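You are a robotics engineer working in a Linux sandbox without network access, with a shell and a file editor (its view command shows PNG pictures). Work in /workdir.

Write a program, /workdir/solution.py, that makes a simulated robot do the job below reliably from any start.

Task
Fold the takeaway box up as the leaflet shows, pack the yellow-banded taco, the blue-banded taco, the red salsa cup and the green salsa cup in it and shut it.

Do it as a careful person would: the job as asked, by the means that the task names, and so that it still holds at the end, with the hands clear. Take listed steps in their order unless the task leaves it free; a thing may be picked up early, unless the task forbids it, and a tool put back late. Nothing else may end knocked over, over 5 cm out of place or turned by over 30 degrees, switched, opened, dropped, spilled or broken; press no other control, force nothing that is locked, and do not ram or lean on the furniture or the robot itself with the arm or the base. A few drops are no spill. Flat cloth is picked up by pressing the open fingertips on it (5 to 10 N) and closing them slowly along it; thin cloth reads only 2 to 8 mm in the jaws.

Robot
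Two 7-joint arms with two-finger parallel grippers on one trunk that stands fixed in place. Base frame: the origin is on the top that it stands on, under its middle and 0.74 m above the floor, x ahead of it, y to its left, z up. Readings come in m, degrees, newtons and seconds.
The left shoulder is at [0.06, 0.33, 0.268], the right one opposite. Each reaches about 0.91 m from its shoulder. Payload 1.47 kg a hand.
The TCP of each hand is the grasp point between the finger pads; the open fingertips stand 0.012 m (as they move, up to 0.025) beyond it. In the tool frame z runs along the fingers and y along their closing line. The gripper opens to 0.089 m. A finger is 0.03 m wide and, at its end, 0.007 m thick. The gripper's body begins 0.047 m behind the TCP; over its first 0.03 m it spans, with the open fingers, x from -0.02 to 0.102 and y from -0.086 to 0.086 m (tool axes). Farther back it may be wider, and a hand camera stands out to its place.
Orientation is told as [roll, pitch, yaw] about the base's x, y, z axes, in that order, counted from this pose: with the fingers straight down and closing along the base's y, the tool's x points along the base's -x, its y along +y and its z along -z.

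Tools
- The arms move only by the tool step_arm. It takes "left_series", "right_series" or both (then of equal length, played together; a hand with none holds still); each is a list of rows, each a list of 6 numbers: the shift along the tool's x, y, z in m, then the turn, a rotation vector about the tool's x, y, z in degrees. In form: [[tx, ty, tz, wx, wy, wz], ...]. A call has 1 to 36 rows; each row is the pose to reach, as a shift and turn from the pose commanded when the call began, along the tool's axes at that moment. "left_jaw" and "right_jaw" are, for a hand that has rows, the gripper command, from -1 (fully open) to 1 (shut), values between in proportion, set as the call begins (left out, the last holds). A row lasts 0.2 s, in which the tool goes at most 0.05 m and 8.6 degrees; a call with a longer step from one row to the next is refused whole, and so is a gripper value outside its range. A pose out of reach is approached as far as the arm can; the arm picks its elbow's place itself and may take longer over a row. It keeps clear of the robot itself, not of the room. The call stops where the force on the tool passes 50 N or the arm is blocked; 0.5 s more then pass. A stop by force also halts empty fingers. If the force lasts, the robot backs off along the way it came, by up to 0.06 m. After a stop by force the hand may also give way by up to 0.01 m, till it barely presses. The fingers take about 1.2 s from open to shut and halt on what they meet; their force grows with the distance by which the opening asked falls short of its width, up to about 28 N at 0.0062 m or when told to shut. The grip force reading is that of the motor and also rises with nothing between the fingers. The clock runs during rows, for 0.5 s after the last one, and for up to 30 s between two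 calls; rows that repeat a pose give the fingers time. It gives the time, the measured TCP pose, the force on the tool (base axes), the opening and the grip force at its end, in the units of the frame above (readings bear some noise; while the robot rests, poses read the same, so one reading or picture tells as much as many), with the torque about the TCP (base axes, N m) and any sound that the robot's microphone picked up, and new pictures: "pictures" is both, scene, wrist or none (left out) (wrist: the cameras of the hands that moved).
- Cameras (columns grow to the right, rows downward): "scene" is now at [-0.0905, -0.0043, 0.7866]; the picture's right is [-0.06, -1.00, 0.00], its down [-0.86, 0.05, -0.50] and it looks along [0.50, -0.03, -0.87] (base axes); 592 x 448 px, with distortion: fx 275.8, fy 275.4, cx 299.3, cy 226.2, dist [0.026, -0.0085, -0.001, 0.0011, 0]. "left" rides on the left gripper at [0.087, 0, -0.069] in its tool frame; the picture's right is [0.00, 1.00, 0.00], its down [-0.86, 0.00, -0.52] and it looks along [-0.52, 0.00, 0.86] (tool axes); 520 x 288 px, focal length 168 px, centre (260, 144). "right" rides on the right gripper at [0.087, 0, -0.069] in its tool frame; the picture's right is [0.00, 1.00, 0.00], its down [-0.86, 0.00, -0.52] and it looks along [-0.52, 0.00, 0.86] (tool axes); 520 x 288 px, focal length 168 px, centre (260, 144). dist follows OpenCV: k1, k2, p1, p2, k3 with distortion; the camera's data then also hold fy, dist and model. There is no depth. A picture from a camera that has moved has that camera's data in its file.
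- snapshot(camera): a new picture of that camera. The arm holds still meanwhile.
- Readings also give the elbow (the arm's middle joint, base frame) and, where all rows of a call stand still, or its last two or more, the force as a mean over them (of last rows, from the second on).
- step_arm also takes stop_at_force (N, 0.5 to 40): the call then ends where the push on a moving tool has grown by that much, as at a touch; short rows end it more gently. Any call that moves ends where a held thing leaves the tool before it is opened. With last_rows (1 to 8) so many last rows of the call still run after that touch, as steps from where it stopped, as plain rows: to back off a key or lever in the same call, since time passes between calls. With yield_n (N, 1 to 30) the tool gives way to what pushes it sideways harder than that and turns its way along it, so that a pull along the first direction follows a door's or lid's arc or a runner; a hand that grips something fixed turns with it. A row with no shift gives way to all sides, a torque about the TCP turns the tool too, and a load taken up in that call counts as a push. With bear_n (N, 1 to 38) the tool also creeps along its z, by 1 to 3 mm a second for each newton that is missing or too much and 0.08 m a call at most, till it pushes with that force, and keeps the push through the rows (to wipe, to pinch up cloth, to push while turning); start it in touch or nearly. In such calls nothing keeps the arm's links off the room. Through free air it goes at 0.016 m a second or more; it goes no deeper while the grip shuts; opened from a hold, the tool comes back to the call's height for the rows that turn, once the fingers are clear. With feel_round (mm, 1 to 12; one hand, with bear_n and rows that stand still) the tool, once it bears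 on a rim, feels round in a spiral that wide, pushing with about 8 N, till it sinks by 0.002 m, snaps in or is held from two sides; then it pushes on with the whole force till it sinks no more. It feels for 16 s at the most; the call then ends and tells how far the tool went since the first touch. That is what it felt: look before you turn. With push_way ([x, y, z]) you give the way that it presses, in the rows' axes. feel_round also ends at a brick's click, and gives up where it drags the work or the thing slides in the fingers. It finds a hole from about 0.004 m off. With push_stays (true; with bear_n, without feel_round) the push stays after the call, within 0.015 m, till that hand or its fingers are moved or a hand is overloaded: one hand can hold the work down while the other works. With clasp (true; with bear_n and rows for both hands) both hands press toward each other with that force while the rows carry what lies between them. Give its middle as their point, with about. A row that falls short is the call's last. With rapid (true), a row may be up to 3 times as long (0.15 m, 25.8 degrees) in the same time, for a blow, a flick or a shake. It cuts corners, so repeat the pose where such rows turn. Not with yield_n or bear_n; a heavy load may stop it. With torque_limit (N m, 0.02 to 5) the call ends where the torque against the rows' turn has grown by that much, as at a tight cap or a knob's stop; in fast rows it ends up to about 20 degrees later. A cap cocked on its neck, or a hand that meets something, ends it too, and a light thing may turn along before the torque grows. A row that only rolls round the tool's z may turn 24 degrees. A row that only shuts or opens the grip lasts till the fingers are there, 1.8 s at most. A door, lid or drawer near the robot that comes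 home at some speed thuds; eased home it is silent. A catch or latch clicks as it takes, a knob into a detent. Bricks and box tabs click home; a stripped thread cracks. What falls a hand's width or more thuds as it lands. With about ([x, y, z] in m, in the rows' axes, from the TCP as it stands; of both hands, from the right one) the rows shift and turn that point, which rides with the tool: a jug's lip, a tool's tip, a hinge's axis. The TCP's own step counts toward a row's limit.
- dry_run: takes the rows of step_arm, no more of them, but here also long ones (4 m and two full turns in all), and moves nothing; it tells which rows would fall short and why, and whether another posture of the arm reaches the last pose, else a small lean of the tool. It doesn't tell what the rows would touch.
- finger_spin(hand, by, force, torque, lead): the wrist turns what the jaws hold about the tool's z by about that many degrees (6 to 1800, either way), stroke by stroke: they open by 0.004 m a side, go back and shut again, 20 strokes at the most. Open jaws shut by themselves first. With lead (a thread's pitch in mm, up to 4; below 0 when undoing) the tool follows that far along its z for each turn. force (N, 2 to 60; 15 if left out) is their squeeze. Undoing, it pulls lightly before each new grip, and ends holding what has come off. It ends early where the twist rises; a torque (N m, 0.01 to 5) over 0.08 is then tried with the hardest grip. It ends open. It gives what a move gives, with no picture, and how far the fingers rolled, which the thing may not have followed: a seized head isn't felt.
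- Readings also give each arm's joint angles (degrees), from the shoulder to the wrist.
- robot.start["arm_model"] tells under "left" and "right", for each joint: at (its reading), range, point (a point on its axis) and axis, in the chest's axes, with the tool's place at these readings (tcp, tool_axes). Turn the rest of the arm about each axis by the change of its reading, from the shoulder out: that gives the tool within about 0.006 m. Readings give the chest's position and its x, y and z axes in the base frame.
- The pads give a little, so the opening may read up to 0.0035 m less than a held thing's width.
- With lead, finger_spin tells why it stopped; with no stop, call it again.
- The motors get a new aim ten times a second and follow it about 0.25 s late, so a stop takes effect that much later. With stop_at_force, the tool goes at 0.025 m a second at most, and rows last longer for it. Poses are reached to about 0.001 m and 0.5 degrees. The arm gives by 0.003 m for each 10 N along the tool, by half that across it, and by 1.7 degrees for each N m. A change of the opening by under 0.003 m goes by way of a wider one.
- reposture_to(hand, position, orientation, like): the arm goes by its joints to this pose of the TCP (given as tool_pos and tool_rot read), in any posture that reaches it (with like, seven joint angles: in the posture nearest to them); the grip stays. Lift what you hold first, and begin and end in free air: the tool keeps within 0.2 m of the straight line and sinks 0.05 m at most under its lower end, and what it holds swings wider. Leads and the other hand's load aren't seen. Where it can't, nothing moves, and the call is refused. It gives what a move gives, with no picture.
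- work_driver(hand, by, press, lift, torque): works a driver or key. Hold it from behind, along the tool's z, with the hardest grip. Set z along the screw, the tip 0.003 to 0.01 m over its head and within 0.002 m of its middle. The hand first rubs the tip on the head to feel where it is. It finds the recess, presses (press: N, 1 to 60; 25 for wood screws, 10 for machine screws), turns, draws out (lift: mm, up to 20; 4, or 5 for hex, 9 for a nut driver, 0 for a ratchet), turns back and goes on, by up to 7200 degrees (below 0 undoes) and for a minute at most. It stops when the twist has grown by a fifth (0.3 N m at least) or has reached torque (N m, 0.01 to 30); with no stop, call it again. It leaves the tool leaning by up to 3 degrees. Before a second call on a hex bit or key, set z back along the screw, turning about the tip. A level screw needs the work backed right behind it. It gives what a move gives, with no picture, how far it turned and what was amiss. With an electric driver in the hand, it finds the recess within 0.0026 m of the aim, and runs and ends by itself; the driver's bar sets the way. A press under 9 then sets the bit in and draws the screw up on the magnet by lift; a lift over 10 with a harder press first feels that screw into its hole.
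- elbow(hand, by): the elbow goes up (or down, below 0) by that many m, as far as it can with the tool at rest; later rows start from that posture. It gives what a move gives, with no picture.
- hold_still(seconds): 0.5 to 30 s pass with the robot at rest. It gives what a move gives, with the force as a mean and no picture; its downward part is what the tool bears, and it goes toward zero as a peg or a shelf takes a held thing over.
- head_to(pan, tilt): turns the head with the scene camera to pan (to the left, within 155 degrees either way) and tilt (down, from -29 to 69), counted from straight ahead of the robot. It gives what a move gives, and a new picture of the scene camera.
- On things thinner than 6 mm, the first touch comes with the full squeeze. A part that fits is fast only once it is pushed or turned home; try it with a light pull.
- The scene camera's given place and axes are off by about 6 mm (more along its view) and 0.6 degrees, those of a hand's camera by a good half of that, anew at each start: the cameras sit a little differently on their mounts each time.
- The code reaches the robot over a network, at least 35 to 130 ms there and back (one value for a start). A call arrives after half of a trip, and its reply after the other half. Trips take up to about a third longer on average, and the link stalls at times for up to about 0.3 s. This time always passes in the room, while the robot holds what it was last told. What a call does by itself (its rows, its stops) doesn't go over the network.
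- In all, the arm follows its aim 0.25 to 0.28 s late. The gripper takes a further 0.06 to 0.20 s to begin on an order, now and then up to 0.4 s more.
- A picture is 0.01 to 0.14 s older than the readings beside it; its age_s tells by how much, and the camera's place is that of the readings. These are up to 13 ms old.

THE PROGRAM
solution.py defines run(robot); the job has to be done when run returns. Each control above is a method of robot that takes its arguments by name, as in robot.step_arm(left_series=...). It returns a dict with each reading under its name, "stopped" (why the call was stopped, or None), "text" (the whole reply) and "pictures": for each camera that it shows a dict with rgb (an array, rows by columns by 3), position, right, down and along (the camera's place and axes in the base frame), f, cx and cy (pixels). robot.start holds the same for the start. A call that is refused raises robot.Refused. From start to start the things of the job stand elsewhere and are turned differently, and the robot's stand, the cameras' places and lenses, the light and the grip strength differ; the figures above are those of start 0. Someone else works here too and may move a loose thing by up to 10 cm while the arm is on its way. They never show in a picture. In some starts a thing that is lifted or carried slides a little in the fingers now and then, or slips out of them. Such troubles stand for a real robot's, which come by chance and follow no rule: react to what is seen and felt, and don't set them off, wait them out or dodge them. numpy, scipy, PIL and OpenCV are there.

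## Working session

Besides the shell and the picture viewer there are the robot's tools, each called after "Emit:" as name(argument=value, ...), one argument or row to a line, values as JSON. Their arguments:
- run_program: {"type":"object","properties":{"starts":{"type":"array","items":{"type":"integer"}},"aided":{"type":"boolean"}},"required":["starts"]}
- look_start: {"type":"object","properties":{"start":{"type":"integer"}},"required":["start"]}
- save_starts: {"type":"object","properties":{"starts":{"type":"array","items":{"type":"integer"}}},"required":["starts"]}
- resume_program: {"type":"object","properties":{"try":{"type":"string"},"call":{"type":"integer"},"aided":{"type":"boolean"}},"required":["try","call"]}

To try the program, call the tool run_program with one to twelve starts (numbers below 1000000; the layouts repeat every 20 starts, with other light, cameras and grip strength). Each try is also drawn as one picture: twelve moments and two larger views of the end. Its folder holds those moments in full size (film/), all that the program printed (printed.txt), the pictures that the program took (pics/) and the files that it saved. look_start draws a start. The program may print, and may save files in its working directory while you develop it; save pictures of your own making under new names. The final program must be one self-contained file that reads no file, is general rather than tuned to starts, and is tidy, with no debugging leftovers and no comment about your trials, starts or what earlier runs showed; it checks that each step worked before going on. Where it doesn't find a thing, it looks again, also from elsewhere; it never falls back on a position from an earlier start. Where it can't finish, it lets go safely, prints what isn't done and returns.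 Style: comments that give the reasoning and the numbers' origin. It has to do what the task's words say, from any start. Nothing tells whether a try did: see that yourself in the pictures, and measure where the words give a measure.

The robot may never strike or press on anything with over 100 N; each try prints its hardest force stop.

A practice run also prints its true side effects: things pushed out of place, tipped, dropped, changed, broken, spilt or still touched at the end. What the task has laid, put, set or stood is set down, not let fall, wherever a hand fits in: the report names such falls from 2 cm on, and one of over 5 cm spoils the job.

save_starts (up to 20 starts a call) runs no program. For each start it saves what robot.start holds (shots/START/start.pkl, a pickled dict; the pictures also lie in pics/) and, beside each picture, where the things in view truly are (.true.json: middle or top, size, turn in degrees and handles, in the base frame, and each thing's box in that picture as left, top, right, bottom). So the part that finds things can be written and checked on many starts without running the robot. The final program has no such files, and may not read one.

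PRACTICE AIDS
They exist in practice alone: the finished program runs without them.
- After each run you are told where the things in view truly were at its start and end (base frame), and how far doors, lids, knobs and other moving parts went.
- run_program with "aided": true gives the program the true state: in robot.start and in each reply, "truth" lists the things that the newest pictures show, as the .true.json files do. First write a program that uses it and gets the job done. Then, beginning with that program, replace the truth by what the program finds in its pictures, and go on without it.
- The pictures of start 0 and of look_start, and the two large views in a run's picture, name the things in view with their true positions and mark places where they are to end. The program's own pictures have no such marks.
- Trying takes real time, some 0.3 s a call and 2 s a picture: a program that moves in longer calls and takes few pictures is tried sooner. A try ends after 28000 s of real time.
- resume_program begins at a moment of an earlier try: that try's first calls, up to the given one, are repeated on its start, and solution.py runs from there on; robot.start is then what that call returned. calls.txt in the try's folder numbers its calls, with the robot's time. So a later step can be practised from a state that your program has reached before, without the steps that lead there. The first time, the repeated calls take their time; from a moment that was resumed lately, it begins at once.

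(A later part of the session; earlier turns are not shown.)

```bash
cd /workdir; cat src/30_hands.py src/40_route.py src/50_job.py
```

```text
# ---------------------------------------------------------------------------- the hands
#
# A pose is [x, y, z, yaw, lean_x, lean_y]: the TCP, the hand's turn about its fingers, and how
# far its wrist leans toward +x and +y. The left hand has its camera at the back at yaw 0,
# forward at 180 and outward at 270; the right hand has the same at the negative yaws. Yaws are
# never wrapped, so that a path between two of them stays within the wrist's range.

FINGERS_DOWN = np.diag([-1.0, 1.0, -1.0])
OPEN = 0.089
FAR_SIDE = np.array([-0.015, 0, 0])  # a finger's narrow side away from the camera (half of 30 mm)
FINGER_BACK = np.array([0, 0.0045, 0])  # a point on the back of a shut fingertip


class Upset(Exception):
    """A step cannot go on as planned: the hands draw back, look, and try again."""


def tool_axes(poses):
    """The tool's axes (as columns) at a pose, or at each of an array of them."""
    zero = 0 * poses[..., 3]
    lean = turned(np.stack([-poses[..., 5], poses[..., 4], zero], -1))
    return lean @ turned(np.stack([zero, zero, poses[..., 3]], -1)) @ FINGERS_DOWN


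def pose_of(position, axes, near_yaw):
    up = -axes[:, 2]
    aslant = np.hypot(*up[:2])
    lean = up[:2] / max(aslant, 1e-9) * math.degrees(math.atan2(aslant, up[2]))
    rest = tool_axes(np.r_[0, 0, 0, 0, lean]).T @ axes
    yaw = -math.degrees(math.atan2(rest[1, 0], rest[0, 0]))
    return np.r_[position, near_yaw + wrapped(yaw - near_yaw), lean]


def finger_length(width):
    """How far the fingertips stand beyond the TCP: they swing on links of 55 mm, from 12 mm
    beyond it when open to 25 mm when nearly shut."""
    return math.sqrt(0.055 ** 2 - (width / 2 - 0.009) ** 2) - 0.030


def tip_pose(tip, yaw, lean, width, offset=(0, 0, 0)):
    """The pose that puts the fingertips' middle, plus an offset in tool axes, at a point."""
    pose = np.r_[tip, yaw, lean].astype(float)
    pose[:3] -= tool_axes(pose) @ (np.array([0, 0, finger_length(width)]) + offset)
    return pose


def raised(pose, height):
    return pose + [0, 0, height, 0, 0, 0]


def rows_for(start, path):
    """Rows of step_arm for a path. Past half a turn the rotation vector keeps its direction."""
    axes, rows, last = tool_axes(start), [], np.zeros(3)
    for pose in path:
        turn = Rotation.from_matrix(axes.T @ tool_axes(pose)).as_rotvec(degrees=True)
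        long_way = turn * (1 - 360 / max(np.linalg.norm(turn), 1e-9))
        last = turn if np.linalg.norm(turn - last) <= np.linalg.norm(long_way - last) else long_way
        rows.append([*axes.T @ (pose - start)[:3], *last])
    return rows


class Hand:
    """One arm. Its rows count from the pose last commanded, which is kept as aim."""

    def __init__(self, job, name):
        self.job, self.name, self.side = job, name, SIDE[name]
        self.shoulder = np.array([0.06, 0.33 * self.side, 0.268])
        self.aim, self.aim_known = self.pose, True
        self.laden = False

    @property
    def other(self):
        return self.job.hands[OTHER[self.name]]

    def reading(self, key):
        return self.job.reply.get(f'{self.name}_{key}')

    @property
    def pose(self):
        """The measured pose. The wrist's last joint tells which of the equal yaws it has."""
        position = np.array(self.reading('tool_pos'))
        axes = Rotation.from_euler('xyz', self.reading('tool_rot'), degrees=True).as_matrix()
        yaw = self.bearing(position) + self.side * (180 + self.reading('joint angles')[6])
        return pose_of(position, axes @ FINGERS_DOWN, yaw)

    @property
    def force(self):
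        """The force on the tool in the box's axes; the mean where there is one."""
        mean = self.reading('mean force')
        return self.job.card.axes.T @ (self.reading('force') if mean is None else mean)

    @property
    def width(self):
        return self.reading('width')

    @property
    def grip(self):
        return self.reading('grasp_force')

    def bearing(self, point):
        return math.degrees(math.atan2(point[1] - self.shoulder[1], point[0] - self.shoulder[0]))

    def miss(self, pose):
        """What to add to a pose to make up for the 1 to 3 mm by which the arm stands off it."""
        return np.clip(pose - self.pose, -0.003, 0.003) * [1, 1, 1, 0, 0, 0]

    def go(self, path, width=None, pace=0.045, spin=8, rest=0, touch=None):
        """Move through a pose or a list of them, at most pace m and spin degrees a row, and
        stay for rest rows. With touch (N) stop there, and return whether that happened."""
        poses, ahead = [self.aim, *np.atleast_2d(path)], []
        for a, b in zip(poses, poses[1:]):
            rows = max(np.linalg.norm((b - a)[:3]) / pace, np.linalg.norm((b - a)[3:]) / spin)
            ahead += list(np.linspace(a, b, max(1, math.ceil(rows - 1e-6)) + 1)[1:])
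        ahead += ahead[-1:] * rest
        order = {}
        if width is not None:
            order[f'{self.name}_jaw'] = float(np.clip(1 - 2 * width / OPEN, -1, 1))
        if touch is not None:
            order['stop_at_force'] = touch
        part, ahead = ahead[:36], ahead[36:]
        order[f'{self.name}_series'] = rows_for(self.aim, part)
        reply = self.job.note(self.job.robot.step_arm(**order))
        if reply['stopped']:
            others_aim = self.other.aim
            for hand in (self, self.other):
                hand.aim, hand.aim_known = hand.pose, False
            if 'left the tool' in reply['stopped'] and not self.laden:
                # Card that slides off open fingers also ends a call. The stop takes the other
                # hand's push away, so that is put back before going on.
                self.other.go(others_aim)
                done = min(int(re.search(r'row (\d+)', reply['text']).group(1)), len(part))
                return self.go(part[done - 1:] + ahead, width, touch=touch)
            if touch is not None and 'left the tool' not in reply['stopped']:
                return True
            raise Upset(f'the {self.name} hand was stopped: {reply["stopped"]}')
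        self.aim = part[-1]
        if 'out of reach' in reply['text']:
            self.aim, self.aim_known = self.pose, False
            if np.linalg.norm((self.aim - part[-1])[:3]) > 0.008:
                raise Upset(f'the {self.name} hand cannot reach its place')
        return bool(ahead) and self.go(ahead, width, touch=touch)

    def feel_to(self, path, touch=15, rest=1):
        """Go slowly through what should be free air; a touch there ends the step."""
        if self.go(path, touch=touch, rest=rest):
            raise Upset(f'the {self.name} hand met something')

    def jaws(self, width, rest=4):
        self.go(self.aim, width, rest=rest)

    def travel(self, goal, width=None, load=(), **options):
        """Go to a pose by a way that clears the box, the food and the robot itself."""
        room = Room(self, max(width or 0, self.width), load)
        self.go(route(room, self.aim, goal), width, **options)

    def reaches(self, path):
        text = self.job.robot.dry_run(**{f'{self.name}_series': rows_for(self.aim, path)})['text']
        return 'fall short' not in text

    def take_aim(self):
        """After a stop the commanded pose is known only roughly; set it anew, in free air."""
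        if not self.aim_known:
            angles = Rotation.from_matrix(tool_axes(self.aim) @ FINGERS_DOWN).as_euler('xyz', True)
            self.job.note(self.job.robot.reposture_to(
                hand=self.name, position=self.aim[:3].tolist(), orientation=angles.tolist(),
                like=list(self.reading('joint angles'))))
            self.aim_known = True

    def hold_down(self, pose, force):
        """Set the fingertips on the card at this pose and press with that force (N).

        The arm gives about 0.33 mm for each newton, and under load its tip creeps away from
        the shoulder by 0.15 mm for each; both are put in beforehand, the rest by feel.
        """
        first = min(force, 18)
        creep = unit((self.shoulder - pose[:3])[:2]) * 0.00015 * first
        self.feel_to(raised(pose, 0.005))
        self.go(pose + [*creep, -0.00033 * first, 0, 0, 0], pace=0.003, rest=2)
        if self.pose[2] > pose[2] + 0.005:
            raise Upset('the holding hand did not get down to the card')
        # Open fingers are stiffer, and are not to be pushed sideways: they would fold in.
        give = np.array([0.00042] * 3 if self.width < 0.05 else [0, 0, 0.00018])
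        for _ in range(6):
            error = (self.force - [0, 0, force]) * give
            if (np.abs(error) <= 2.5 * give).all():
                break
            error[:2] *= self.force[2] > 5
            shift = self.job.card.axes @ np.clip(error, -0.006, 0.006)
            self.go(self.aim + np.r_[shift, 0, 0, 0], pace=0.003, rest=2)
        if self.force[2] < 0.6 * force:
            raise Upset('the holding hand found nothing to press on')

    def lift_off(self, *then):
        """End a push straight upward, so that the card is not dragged along."""
        pose = self.pose
        self.go([pose, raised(pose, 0.004)], pace=0.006)
        self.go([raised(pose, 0.05), *then])


# ---------------------------------------------------------------------------- ways through the air


def hand_balls(width):
    """Balls (x, y, z, radius in tool axes) that enclose a hand; the last one is the wrist."""
    tip, balls = finger_length(width), []
    for s in (1, -1):
        balls += [(0, s * (width / 2 + 0.003), tip - 0.012, 0.015),  # fingertip
                  (0, s * (width / 2 + 0.006), tip - 0.04, 0.016),  # finger
                  (0, s * (width / 2 + 0.025), -0.055, 0.02),  # knuckle
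                  (0, s * 0.028, -0.065, 0.03)]  # palm
    return np.array(balls + [(0.092, 0, -0.086, 0.026), (0.055, 0, -0.11, 0.02),  # camera
                             (0, 0, -0.11, 0.05), (-0.035, 0, -0.10, 0.028), (0, 0, -0.18, 0.04),
                             (0, 0, -0.25, 0.055)])


def arm_balls(hand, poses, width, load=()):
    """Middles and radii of the balls of load, hand and (the last two) forearm at each pose."""
    balls = np.vstack([*load, hand_balls(width)])
    middles = poses[:, None, :3] + balls[:, :3] @ tool_axes(poses).transpose(0, 2, 1)
    wrists = middles[:, -1]
    toward = hand.shoulder - wrists
    toward[:, 2] = np.maximum(toward[:, 2], 0) + 0.05  # the elbow stays above the wrist
    toward /= np.linalg.norm(toward, axis=1, keepdims=True)
    forearms = wrists[:, None] + toward[:, None] * [[0.07], [0.14]]
    return np.concatenate([middles, forearms], 1), np.r_[balls[:, 3], 0.055, 0.05]


def food_balls(name, place):
    """Balls that enclose a food standing at (x, y, turn)."""
    return [np.r_[place[:2] + along * heading(place[2]), 0.013, 0.024]
            for along in ((-0.032, 0, 0.032) if name in TACOS else (0,))]


def rod_distance(points, start, end):
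    start, along = np.array(start, float), np.subtract(end, start)
    share = np.clip((points - start) @ along / (along @ along), 0, 1)
    return np.linalg.norm(points - start - share[..., None] * along, axis=-1)


class Room:
    """What one hand has to keep clear of; the robot does not keep its hands apart by itself."""

    def __init__(self, hand, width, load=(), skip=None):
        self.hand, self.width, self.load = hand, width, load
        self.card = cKDTree(hand.job.card.cloud())
        middles, radii = arm_balls(hand.other, hand.other.aim[None], hand.other.width)
        things = [np.c_[middles[0], radii]]
        for name, place in hand.job.food.items():
            things += food_balls(name, place) if name != skip else []
        self.things = np.vstack(things)

    def gaps(self, poses, table=True):
        """The least clearance at each pose. The arm's own limits count as obstacles too."""
        middles, radii = arm_balls(self.hand, poses, self.width, self.load)
        to_things = np.linalg.norm(middles[:, :, None] - self.things[:, :3], axis=-1)
        free = np.minimum.reduce([
            self.card.query(middles, distance_upper_bound=0.1)[0],
            (to_things - self.things[:, 3]).min(-1),
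            rod_distance(middles, (0, 0, 0), (-0.03, 0, 0.8)) - 0.03,  # the head's post
            rod_distance(middles, (0.045, 0, 0), (0.045, 0, 0.08)) - 0.03,  # and its foot
            middles[..., 2] + (0.01 if table else 1)])
        for hand in (self.hand, self.hand.other):
            column = rod_distance(middles[:, :-2], hand.shoulder * [1, 1, 0], hand.shoulder)
            free[:, :-2] = np.minimum(free[:, :-2], column - 0.072)
        # The elbow lets the wrist be 0.215 to 0.66 m from the shoulder, and the wrist rolls
        # 175 degrees either way from the arm's own direction.
        arm = middles[:, -3] - self.hand.shoulder
        length = np.linalg.norm(arm, axis=1)
        roll = poses[:, 3] - np.degrees(np.arctan2(arm[:, 1], arm[:, 0])) - 180 * self.hand.side
        return np.minimum.reduce([(free - radii).min(1), length - 0.215, 0.66 - length,
                                  (175 - np.abs(roll)) * 0.002])


def turn_lean(poses, way):
    """Poses with the lean turned by the yaw; between such poses a hand keeps its tilt."""
    poses = np.array(poses, float)
    lean = (poses[..., 4] + 1j * poses[..., 5]) * np.exp(1j * way * np.radians(poses[..., 3]))
    poses[..., 4], poses[..., 5] = lean.real, lean.imag
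    return poses


def route(room, start, goal, margin=0.022):
    """A short way by two points that keeps the margin where it can (a cross-entropy search).

    With a load the way is also kept low, and the hand's tilt steady.
    """
    laden = len(room.load) > 0
    ends = turn_lean([start, goal], -1)
    shares = np.linspace(0, 1, 11)[1:, None]

    def corners(vias):
        both = np.broadcast_to(ends, (len(vias), 2, 6))
        return np.concatenate([both[:, :1], vias, both[:, 1:]], 1)

    def costs(vias):
        points = corners(vias)
        legs = np.diff(points, axis=1)
        poses = turn_lean(points[:, :-1, None] + legs[:, :, None] * shares, 1)
        gaps = room.gaps(poses.reshape(-1, 6)).reshape(poses.shape[:3])
        lengths = np.linalg.norm(legs * [1, 1, 1, 0.001, 0.002, 0.002], axis=2, keepdims=True)
        toll = 1 + (np.maximum(0, margin - gaps) / 0.004) ** 2 + 15 * laden * poses[..., 2]
        return ((lengths / len(shares) + 0.003) * toll).sum((1, 2)), gaps.min((1, 2))

    best = straight = ends[0] + (ends[1] - ends[0]) * np.array([[1], [2]]) / 3
    (lowest,), (gap,) = costs(best[None])
    enough = min(0.012, room.gaps(np.array([start, goal])).min() - 0.002)
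    dice = np.random.default_rng(0)
    for attempt in range(5 if gap < margin else 0):
        middle = straight
        spread = np.array([0.08, 0.08, 0.06, 45] + [0 if laden else 12] * 2) * (1 + attempt / 3)
        for _ in range(14):
            vias = middle + spread * dice.standard_normal((80, 2, 6))
            cost, gaps = costs(vias)
            top = np.argsort(cost)[:10]
            middle, spread = vias[top].mean(0), (spread + vias[top].std(0)) / 2
            if cost[top[0]] < lowest:
                best, lowest, gap = vias[top[0]], cost[top[0]], gaps[top[0]]
        if gap >= enough:
            break
    points = corners(best[None])[0]
    path = [np.linspace(a, b, int(abs(b[3] - a[3]) / 15) + 2)[1:]
            for a, b in zip(points, points[1:])]
    return list(turn_lean(np.vstack(path), 1))


# ---------------------------------------------------------------------------- keeping track

LOCKED_SIDE = {'outer': 90, 'rim': 89, 'inner': 91, 'front ear': 90, 'back ear': 90}
# X and Y of each food in the box. The tacos lie from front to back, a finger's room apart.
SPOTS = dict(zip(TACOS + CUPS, [(-0.004, -0.04), (-0.004, 0.013), (-0.029, 0.042), (0.021, 0.042)]))
GOOD_FIT, FAIR_FIT = 0.85, 0.7  # shares of the card's outline that have to match


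class Job:
    """The robot, and all that is known of the box and the food."""

    def __init__(self, robot):
        self.robot, self.reply = robot, robot.start
        self.hands = {name: Hand(self, name) for name in HANDS}
        self.left, self.right = self.hands['left'], self.hands['right']
        # The mounts' errors, as given for the robot: 6 mm and 0.6 degrees, half that on a hand.
        self.cameras = {'scene': Camera(0.006, 0.6), 'left': Camera(0.0035, 0.35),
                        'right': Camera(0.0035, 0.35)}
        self.card = self.seen_card = Card({'x': 0.25})  # a stand-in till the blank is found
        self.worked = []  # folds bent since the last look
        self.tabs = dict.fromkeys(HANDS, 0)  # how many tabs of each side are home
        self.edge = None  # x of the table's far edge
        self.food = {}  # name: (x, y, turn), of what stands on the table
        self.packed = {}  # name: (X, Y), of what is in the box
        self.clicks = 0

    @property
    def locked(self):
        return [side for side, tabs in self.tabs.items() if tabs >= 2]

    def note(self, reply):
        self.reply = reply
        self.clicks += reply['text'].count('click')
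        return reply

    def wait(self, seconds):
        self.note(self.robot.hold_still(seconds=seconds))

    def pose(self, tip, yaw, lean_x=0, lean_y=0, width=0.0, offset=(0, 0, 0)):
        """As tip_pose, with point, yaw and lean given in the box frame."""
        return tip_pose(self.card.to_base(np.array(tip, float)), yaw + self.card['turn'],
                        self.card.axes[:2, :2] @ [lean_x, lean_y], width, offset)

    def expect(self, changes):
        """Note what a step should have done; the next look starts from there."""
        self.card = self.card.but(changes)
        self.worked += [key for key in changes if key in FOLDS]

    def look(self, *cameras):
        return [View(self.cameras[name], self.robot.snapshot(camera=name)['pictures'][name])
                for name in cameras or self.cameras]

    def refit(self, views):
        """Fit the card as expected; failing that, search for it and doubt every fold."""
        held = [f'{side} {fold}' for side in self.locked for fold in LOCKED_SIDE]
        loose = [key for key in FOLDS if key not in held]
        card = track(views, self.card, [], [])[0]
        fits = [track(views, card, [key for key in loose if key in self.worked], loose)]
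        for guess in (self.card, self.seen_card):
            if max(agreed for _, agreed in fits) < GOOD_FIT:
                card = track(views, search(views, guess, 0.135, 45), [], [])[0]
                fits.append(track(views, card, loose, loose))
        return max(fits, key=lambda fit: fit[1])

    def sight(self, hand, name):
        return find_food(self.look(hand.name), name, self.card, self.edge)

    def note_place(self, name, place):
        """A food counts as packed once it is seen on its spot in the folded box."""
        if place is None:
            return
        spot = self.card.to_box(np.r_[place[:2], 0])[:2]
        askew = name in TACOS and abs(wrapped(place[2] - self.card['turn'], 180)) > 20
        if len(self.locked) == 2 and np.abs(spot - SPOTS[name]).max() < 0.014 and not askew:
            self.packed[name] = spot
            self.food.pop(name, None)
        else:
            self.food[name] = place

    def note_food(self, views):
        for name in TACOS + CUPS:
            if name not in self.packed:
                self.note_place(name, find_food(views, name, self.card, self.edge))


def watch_pose(hand, back=0.0):
    """Ahead of the box and to its side, with the camera looking down and back at it."""
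    card, s = hand.job.card, hand.side
    tip = [max(card['x'], 0.29) + 0.06, card['y'] + (0.15 + back) * s, 0.18 + back]
    return tip_pose(tip, 225 * s, [15.5, 15.5 * s], OPEN)


def stand_by(hand, pose):
    """Bring a hand to a pose in free air and open it, which clears its camera's view."""
    if np.abs((hand.aim - pose) * [1, 1, 1, 0.002, 0.002, 0.002]).max() > 0.02:
        hand.travel(pose, rest=2)
    hand.take_aim()
    if hand.width < OPEN - 0.004:
        hand.jaws(OPEN)


def stand_aside(hand):
    stand_by(hand, watch_pose(hand) + [0, 0.08 * hand.side, 0, 0, 0, 0])


def review(first):
    """Draw both hands back, this one first, and see where the box is and how it is folded."""
    job = first.job
    for back in (0.0, 0.07):
        for hand in (first, first.other):
            stand_by(hand, watch_pose(hand, back))
        views = job.look()
        card, agreed = job.refit(views)
        if agreed > FAIR_FIT:
            job.card = job.seen_card = card
            job.worked = []
            job.note_food(views)
            return
    raise GiveUp('the box cannot be made out')


def box_moved(hand):
    """Whether the box has been moved since the last look; if so its new place is noted."""
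    job = hand.job
    views = job.look(hand.name, 'scene')
    here, agreed = track(views, job.card, [], [])
    there, rival = track(views, search(views, job.card, 0.12, 30), [], [])
    found = there if rival > agreed + 0.1 else here
    shift = np.linalg.norm(found.origin - job.card.origin)
    moved = shift > 0.008 or abs(found['turn'] - job.card['turn']) > 4
    if moved and max(agreed, rival) > 0.5:
        job.card = found
    return job.card is found


def confirm(hand):
    """Just before a first touch, see that the box is still where it was."""
    if box_moved(hand):
        raise Upset('the box has been moved')


def survey(job):
    """Find the blank, the table's edge and the food, and calibrate the cameras on the blank.

    A camera's error on its mount turns with the hand and the blank's place does not, so views
    at several yaws tell the two apart.
    """
    # The hand that is farther over on the other's side clears the middle first.
    for hand in sorted(job.hands.values(), key=lambda hand: hand.side * hand.aim[1]):
        stand_by(hand, np.array([0.40, 0.28 * hand.side, 0.26, 180 * hand.side, 0, 0]))
    job.robot.head_to(pan=0, tilt=62)
    views = job.look()
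    job.card = search(views, job.card, 0.21, 75)
    for hand in job.hands.values():
        s = hand.side
        stand_by(hand, np.array([0.31, job.card['y'] / 2 + 0.15 * s, 0.17, 270 * s, 0, 15 * s]))
    views += job.look(*HANDS)
    for hand in job.hands.values():
        s = hand.side
        stand_by(hand, np.array([0.33, job.card['y'] / 2 + 0.20 * s, 0.21, 150 * s, 12, 15 * s]))
    views += job.look(*HANDS)
    for hand in job.hands.values():
        stand_by(hand, watch_pose(hand))
    views += job.look()
    learn_cast(views, job.card)
    card, agreed = fit_outline(views, job.card, {'x': 0.02, 'y': 0.02, 'turn': 6},
                               list(job.cameras.values()))
    edge = table_edge(views, card)
    if agreed > GOOD_FIT and edge is not None:
        job.card = job.seen_card = card
        job.edge = edge
        job.note_food(views)


def look_for(job, name):
    """Look for a food from over each part of the table in turn."""
    for x, y in ((0.36, 0.44), (0.32, 0.16), (0.44, 0.30)):
        for hand in (job.right, job.left) if name in TACOS else (job.left, job.right):
            stand_aside(hand.other)
            stand_by(hand, np.array([x, y * hand.side, 0.27, 180 * hand.side, 8, 0]))
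            job.note_food(job.look(hand.name, 'scene'))
            if name in job.food or name in job.packed:
                return
    raise GiveUp(f'the {name} cannot be found')
```

```bash
cd /workdir; cat src/60_fold.py
```

```text
# ---------------------------------------------------------------------------- folding the box
#
# Points are in the box frame and follow from the blank's measures above. s is 1 for the left
# hand and side, -1 for the right. Leans and yaws are chosen so that the bodies and cameras of
# the hands stay off the card and off each other.

WALL_X, WALL_Y = 0.064, 0.0983  # the floor's creases
AJAR = 0.04  # an opening that goes over a wall with room to spare


def on_panel(angle, along, under=HALF_THICK):
    """How far out from the crease, and how high, a point of a panel at this angle lies.

    along counts from the crease, under from the panel's middle plane toward its underside.
    """
    cos, sin = heading(angle)
    return np.array([along * cos + under * sin, HALF_THICK + along * sin - under * cos])


def pinch(hand, pose):
    """Take one thickness of card between the fingers."""
    hand.feel_to(pose)
    hand.jaws(0)
    if not 0.0012 < hand.width < 0.007:
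        raise Upset(f'the {hand.name} hand has not got the card')


def fold_front(job):
    """Raise the front wall where the blank lies; from then on it is the box's handle.

    One hand holds the floor down with 36 N. The other pushes on the wall's 3 mm edge with
    17 N, at which friction lifts it. That leaves it a little off the table, and a second
    stroke gets under it.
    """
    def room(hand):
        work, hold = (job.card.to_base([x, 0.03 * hand.side, 0]) for x in (0.08, -0.03))
        return min(rod_distance(hold, hand.shoulder * [1, 1, 0], work),
                   rod_distance(work, hand.other.shoulder * [1, 1, 0], hold))

    hand = max(job.hands.values(), key=room)
    holder, s, edge = hand.other, hand.side, 0.0573

    def at(out, z, angle=0):
        lean = np.interp(angle, [40, 100], [0, 21])
        return job.pose([WALL_X + out, 0.03 * s, z], 180 * s, lean, offset=FAR_SIDE)

    def hold(z):
        return job.pose([-0.035, 0.03 * s, z], 0, -14, 0, OPEN, -FAR_SIDE)

    hand.travel(at(0.096, 0.06), 0)
    holder.travel(hold(0.05), OPEN, rest=2)
    confirm(holder)
    holder.hold_down(hold(0.003), 36)
    hand.go([at(0.066, 0.03), at(0.064, 0.006)], rest=1)
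    hand.go(at(0.064, 0.002), pace=0.003, rest=1)
    table = 0.0003 + hand.miss(at(0.064, 0.002))[2]
    hand.go(at(0.064, table), pace=0.003, rest=1)
    push = 0.005
    for _ in range(4):
        hand.go(at(edge - push, table), pace=0.004, rest=2)
        missing = 17 - hand.force[0]
        if missing < 2.5 or push > 0.013:
            break
        push += min(0.004, missing * 0.00055)  # arm and fingers give 0.55 mm for each newton
    hand.go([at(*on_panel(a, edge) + [-push, table]) for a in range(4, 25, 4)], rest=1)
    hand.go([at(0.066, 0.024), at(0.066, 0.006)], pace=0.01, rest=1)
    push -= 0.003
    hand.go([at(0.064, table), at(edge - push, table)], pace=0.003, rest=1)
    # As the wall rises the fingertip slides from its edge down onto its face.
    hand.go([at(*on_panel(a, edge) - [np.interp(a, [40, 80], [push, 0.003]),
                                      np.interp(a, [40, 80], [0.003, 0.01])], a)
             for a in [*range(8, 40, 4), *range(40, 89, 8)]], rest=1)
    hand.go([at(*on_panel(a, 0.047), a) for a in range(96, 161, 8)], rest=2)
    job.wait(12)
    hand.go([at(*on_panel(a, 0.047), a) for a in range(150, 69, -20)] + [at(0.056, 0.09)])
    holder.lift_off()
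    # The ears are bent outward where they lay on the side panels.
    job.expect({'front': 90, 'left front ear': -30, 'right front ear': -30})
    review(hand)


def carry(job, x, y):
    """Take the box by its front wall and slide it to a place, square to the robot."""
    hand = job.left if job.card['y'] + y > 0 else job.right
    s, start = hand.side, job.card
    lean = np.clip(90 - start['front'], -6, 6)

    def at(z):
        return job.pose([0.0645 + z * math.tan(math.radians(lean)), 0.03 * s, z], 270 * s, lean)

    hand.travel(at(0.09), AJAR, rest=2)
    confirm(hand)
    pinch(hand, at(0.03))
    path = []
    for place in np.linspace([start['x'], start['y'], start['turn']], [x, y, 0], 9)[1:]:
        job.card = start.but(dict(zip(('x', 'y', 'turn'), place)))
        path.append(at(0.03))
    hand.go(path, pace=0.015, rest=1)
    hand.jaws(AJAR, 3)
    hand.go(at(0.10))
    review(hand)


def bring_to(job, x):
    """See that the box stands at x, and across where its flat panels keep off the food."""
    flat = cKDTree(Card({'x': x}).cloud()[:, :2])
    balls = [ball for name, place in job.food.items() for ball in food_balls(name, place)]

    def cost(y):
        gaps = [flat.query(ball[:2] - [0, y])[0] - ball[3] for ball in balls]
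        return 0.2 * abs(y) + max(0.028 - min(gaps, default=1), 0)

    y = min(np.linspace(-0.08, 0.08, 17), key=cost)
    for _ in range(3):
        card = job.card
        if abs(card['x'] - x) < 0.007 and abs(card['turn']) < 4:
            if cost(card['y']) < cost(y) + 0.005:
                return
        carry(job, x, y)
    raise Upset('the box does not stay where it is put')


def bring_to_edge(job):
    """Let the front 36 mm of the floor, and so of the side panels, hang over the table's edge."""
    bring_to(job, job.edge - 0.028)


def behind_lid(hand, out, z, y=0.116, lean=0):
    """The back of a fingertip so far out from the back wall's crease; by default on the wing."""
    s = hand.side
    return hand.job.pose([-WALL_X - out, y * s, z], 265 * s, lean,
                         -s * np.interp(out, [0.086, 0.136], [0, 4]), offset=FINGER_BACK * s)


def under_wing(hand, angle, away=0.0):
    """An upright finger that reaches 25 to 37 mm below the wing's far edge, which rides on it."""
    out, z = on_panel(angle, 0.17)
    return behind_lid(hand, out + 0.0085 + away, z - np.interp(angle, [45, 70], [0.037, 0.025]))


def sweep_lid(hand):
    """Get a finger behind the raised lid's wing, and sweep lid and back wall upright."""
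    first = np.clip(hand.job.card['back'] - 3, 18, 70)
    hand.travel(raised(under_wing(hand, first, 0.021), 0.053), 0)
    hand.feel_to(under_wing(hand, first, 0.016))
    hand.go([under_wing(hand, a) for a in np.linspace(first, 90, 13)], rest=1)


def crease_back(job):
    """Hold the back wall down and tilt the floor up by its handle; then sweep the lid up.

    The tilt leaves the lid 20 degrees off the table, enough for a finger. At that angle it
    weighs as much as the rest and the blank might rock back on it, so the handle is held till
    the sweep has made it about 40 degrees.
    """
    bring_to(job, max(job.edge - 0.028, 0.372))  # the rising lid has to pass the head's post
    hand = job.left if job.card['y'] > -0.005 else job.right
    holder, s = hand.other, hand.side

    def at(angle, z=0.025):
        lean = 0.42 * angle  # the front wall's own crease gives the rest of the turn
        out, up = 0.1285 * heading(angle) + z * heading(90 + lean)
        return job.pose([out - WALL_X, 0.045 * s, up], 270 * s, -lean)

    def hold(z):
        return job.pose([-0.1, -0.05 * s, z], -270 * s, 0, -16 * s)

    hand.travel(at(0, 0.09), AJAR, rest=2)
    confirm(hand)
    pinch(hand, at(0))
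    holder.travel(hold(0.044), 0)
    holder.hold_down(hold(0.007), 16)
    hand.go([at(a) for a in range(6, 61, 6)], rest=12)
    hand.go([at(a) for a in range(50, 19, -10)], rest=1)
    holder.lift_off(job.pose([-0.06, -0.2 * s, 0.16], -265 * s))
    hand.go([at(a) for a in (12, 6, 0)], rest=1)
    job.expect({'back': 21})
    sweep_lid(holder)
    job.wait(3)
    holder.go([under_wing(holder, a) for a in range(80, 29, -10)]
              + [under_wing(holder, 30, 0.016), raised(under_wing(holder, 30, 0.021), 0.05)])
    job.expect({'back': 40})
    hand.jaws(AJAR, 3)
    hand.go(at(0, 0.1))
    review(hand)


def beside(hand, out, z, lean, x=0.058, lean_x=15, width=0.0):
    """The lower fingertip so far out from the side wall's crease, the wrist leaning outward."""
    s = hand.side
    return hand.job.pose([x, (WALL_Y + out) * s, z], 180 * s, lean_x, lean * s, width,
                         (0, -s * width / 2, 0))


def crease_rim(job, hand):
    """Bend a side panel at its rim while it lies flat, so that it will roll inward later."""
    bring_to_edge(job)
    holder, s = hand.other, hand.side

    def arc(angle):
        return beside(hand, *on_panel(angle, 0.044, 0.005) + [0.0615, 0], 50)

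    def hold(z):
        return job.pose([-0.003, 0.112 * s, z], -180 * s, 0, -30 * s, offset=FINGER_BACK * s)

    hand.travel(beside(hand, 0.15, 0.08, 35), 0)
    holder.travel(hold(0.04), 0, rest=2)
    confirm(holder)
    holder.hold_down(hold(0.003), 18)
    hand.feel_to([beside(hand, 0.15, -0.02, 50), beside(hand, 0.105, -0.02, 50)])
    hand.go([arc(a) for a in range(-10, 116, 8)], rest=12)
    hand.go([arc(a) for a in range(100, 39, -15)]
            + [beside(hand, 0.14, 0.03, 50), beside(hand, 0.15, 0.08, 35)])
    holder.lift_off()
    job.expect({f'{hand.name} rim': 50})
    review(holder)


def fold_back(job):
    """Sweep the lid up and press the back wall over, with the box held by a side panel."""
    bring_to_edge(job)
    hand = job.right if job.card['y'] > -0.005 else job.left
    holder, s, at = hand.other, hand.side, partial(behind_lid, hand)

    def hold(along):
        out, z = on_panel(62, along, 0)
        return job.pose([-0.02, -s * (0.1563 + out), z], -180 * s, 0, -28 * s)

    holder.travel(hold(0.09), AJAR, rest=2)
    confirm(holder)
    pinch(holder, hold(0.028))
    holder.go(raised(hold(0.028), -0.002), rest=1)
    sweep_lid(hand)
    # The finger slides down to the back wall itself, lest the lid's crease give instead.
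    hand.go([at(*on_panel(angle, along), y, lean) for angle, along, y, lean in (
        (90, 0.14, 0.116, 0), (106, 0.14, 0.116, -8), (114, 0.135, 0.116, -12),
        (122, 0.125, 0.116, -15), (128, 0.11, 0.116, -15), (128, 0.10, 0.06, -15),
        (130, 0.085, 0.04, -15), (132, 0.07, 0.04, -15), (134, 0.057, 0.04, -12),
        (138, 0.047, 0.04, -8), (146, 0.047, 0.04, -4), (154, 0.047, 0.04, 0),
        (158, 0.047, 0.04, 0))], spin=4.5, rest=2)
    job.wait(12)
    hand.go([at(*on_panel(angle, along), 0.04, lean) for angle, along, lean in (
        (140, 0.05, -5), (130, 0.07, -12), (120, 0.11, -15), (105, 0.16, -15))]
        + [at(0.046, 0.2, 0.06, -10), at(0.046, 0.2, 0.2), at(-WALL_X, 0.15, 0.24)])
    holder.jaws(AJAR, 3)
    holder.go(hold(0.10))
    job.expect({'back': 88, 'left back ear': -14, 'right back ear': -14})
    review(holder)


def floor_pose(holder, z):
    """Shut fingers over the holder's own half of the floor; high up, farther from the lid."""
    s = holder.side
    return holder.job.pose([np.interp(z, [0.03, 0.1], [-0.011, 0.009]), 0.047 * s, z + 0.0036],
                           270 * s, 13, 14 * s)


def hold_floor(holder):
    holder.travel(floor_pose(holder, 0.10), 0, rest=2)
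    confirm(holder)
    holder.feel_to(floor_pose(holder, 0.03), rest=0)
    holder.hold_down(floor_pose(holder, 0.003), 20)


def fold_ear(job, hand, wall):
    """Sweep an ear round its upright crease with a finger's narrow side, to 155 degrees."""
    s, ear = hand.side, f'{hand.name} {wall} ear'

    def at(angle, along=0.037, z=0.031):
        out, inward = on_panel(angle, along, 0.006) - [0, HALF_THICK]
        if wall == 'front':
            return job.pose([WALL_X - inward, (0.095 + out) * s, z], 270 * s, 0, 8 * s,
                            offset=FAR_SIDE)
        # At the back the hand has to lean away from the lid, and turns as it comes inside.
        return job.pose([inward - WALL_X, (0.095 + out) * s, z],
                        np.interp(angle, [70, 130], [270, 215]) * s,
                        np.interp(angle, [25, 70, 130], [12, 28, 24]),
                        np.interp(angle, [35, 80, 120], [30, 10, 0]) * s, offset=FAR_SIDE)

    behind = min(job.card[ear], 0) - 32
    if wall == 'front':
        hand.travel(at(behind, 0.07, 0.08), 0)
        hand.go(at(behind, 0.07))
    else:
        hand.travel(at(behind + 15, 0.095, 0.06), 0)
        hand.go(at(behind + 5, 0.08))
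    top = 158 if wall == 'front' else 155
    hand.go([at(behind + 10, 0.045)] + [at(a) for a in np.linspace(behind + 25, top, 15)], rest=2)
    job.wait(5)
    hand.go([at(a) for a in np.linspace(top, 75, 5)] + [at(65, 0.045, 0.035), at(65, 0.06, 0.09)])
    job.expect({ear: 86, wall: 82})


def fold_ears(job, hand):
    bring_to_edge(job)
    hold_floor(hand.other)
    for wall in ('back', 'front'):
        if job.card[f'{hand.name} {wall} ear'] < EAR_IN:
            fold_ear(job, hand, wall)
    hand.other.lift_off(floor_pose(hand.other, 0.11))
    review(hand)


def square_walls(job, hand):
    """Folding the ears leaves both walls leaning out; set them upright, or the side wall jams."""
    s = hand.side

    def back(angle, y=0.116):
        out, z = on_panel(angle, 0.135)
        return job.pose([-WALL_X - out, y * s, z], 265 * s, -4, 20 * s, offset=FINGER_BACK * s)

    def front(x, z=0.04):
        return job.pose([x, 0.06 * s, z], 180 * s, 5, offset=FAR_SIDE)

    behind = job.card['back'] - 12
    hand.travel(back(behind, 0.18), 0)
    hand.go([back(behind), back(98)], pace=0.015, rest=3)
    hand.go([back(76), back(76, 0.18)], pace=0.025)
    job.expect({'back': 87})
    hand.travel(front(0.10, 0.06))
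    hand.go(front(0.08))
    hand.go(front(0.06), pace=0.006, rest=3)
    hand.go(front(0.10, 0.06), pace=0.02)
    job.expect({'front': 89})


def roll_side(hand):
    """Lift a side wall from below, then shut the fingers round it as its inner half rolls down."""
    def arc(angle):
        return beside(hand, *on_panel(angle, 0.048, 0.005), np.interp(angle, [20, 80], [55, 46]))

    def across(slope, along, z, ajar, away=0.0):
        """Pose and opening with one fingertip on the wall's outside, at height z, and one on
        its inner half, along from the rim. The wall is ajar degrees short of upright."""
        slant = math.tan(math.radians(ajar))
        span = np.array([0.0072 - (0.062 - z) * slant, 0.062 - z]) + along * heading(slope)
        lean, width = math.degrees(math.atan2(span[1], span[0])), np.hypot(*span)
        return beside(hand, 0.0022 + z * slant + away, z, lean, 0.008, 9, width), width

    hand.travel(beside(hand, 0.15, 0.08, 35), 0)
    hand.feel_to([beside(hand, 0.14, -0.018, 55), beside(hand, 0.052, -0.018, 55)])
    hand.go([arc(a) for a in np.linspace(-6, 86, 12)], rest=8)
    # The wall springs back to about half way, and the open hand takes it up again.
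    hand.go([arc(70), arc(50), beside(hand, 0.075, 0.04, 46, 0.008, 9)], rest=1)
    hand.go(*across(24, 0.043, 0.046, 5, 0.1), rest=2)
    upright = across(24, 0.043, 0.046, 5)[0]
    hand.go(upright, pace=0.015, rest=2)
    miss = hand.miss(upright) * [0, 1, 0, 0, 0, 0]
    for stage in ((0, 0.043, 0.039, 5), (-20, 0.043, 0.033, 5), (-38, 0.044, 0.026, 4),
                  (-53, 0.047, 0.018, 3), (-66, 0.052, 0.012, 2)):
        pose, width = across(*stage)
        hand.go(pose + miss, width, pace=0.006, rest=2)


def fold_side(job, hand):
    """Fold a side wall up and over the ears, and press its two tabs into the floor's slots."""
    bring_to_edge(job)
    clicks, s = job.clicks, hand.side
    hold_floor(hand.other)
    if not job.locked:
        square_walls(job, hand)
    roll_side(hand)

    def grip(lean=0, z=0.012):
        return beside(hand, 0.0015, z, lean, 0.008, 9, 0.01)

    def on_rim(z):
        return job.pose([-0.008, 0.0935 * s, z], 180 * s, 9)

    # Three layers of card make 10 mm. If it is more, the tabs drag; rocking the wall frees them.
    hand.go(grip(), 0, rest=5)
    for _ in range(3):
        if hand.width > 0.0115:
            hand.go([grip(10), grip(10), grip()], spin=3, rest=2)
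    closed = hand.width < 0.0115
    hand.jaws(0.03, 3)
    hand.go(grip(z=0.09), pace=0.025)
    if closed:
        hand.go(on_rim(0.09), 0, rest=2)
        hand.go(on_rim(0.068))
        hand.go(on_rim(0.056), pace=0.003, rest=2)  # 5 mm below the rim's top: about 15 N
        hand.go(on_rim(0.10))
    hand.other.lift_off(floor_pose(hand.other, 0.11))
    side = {f'{hand.name} {fold}': angle for fold, angle in LOCKED_SIDE.items()}
    job.expect({**side, 'front': 86, 'back': 85})
    review(hand)
    # Unless its tabs hold it, the wall springs open by tens of degrees.
    if job.card[f'{hand.name} outer'] > 83:
        job.tabs[hand.name] += max(job.clicks - clicks, 1)
        if job.tabs[hand.name] >= 2:
            job.card = job.seen_card = job.card.but(side)
```

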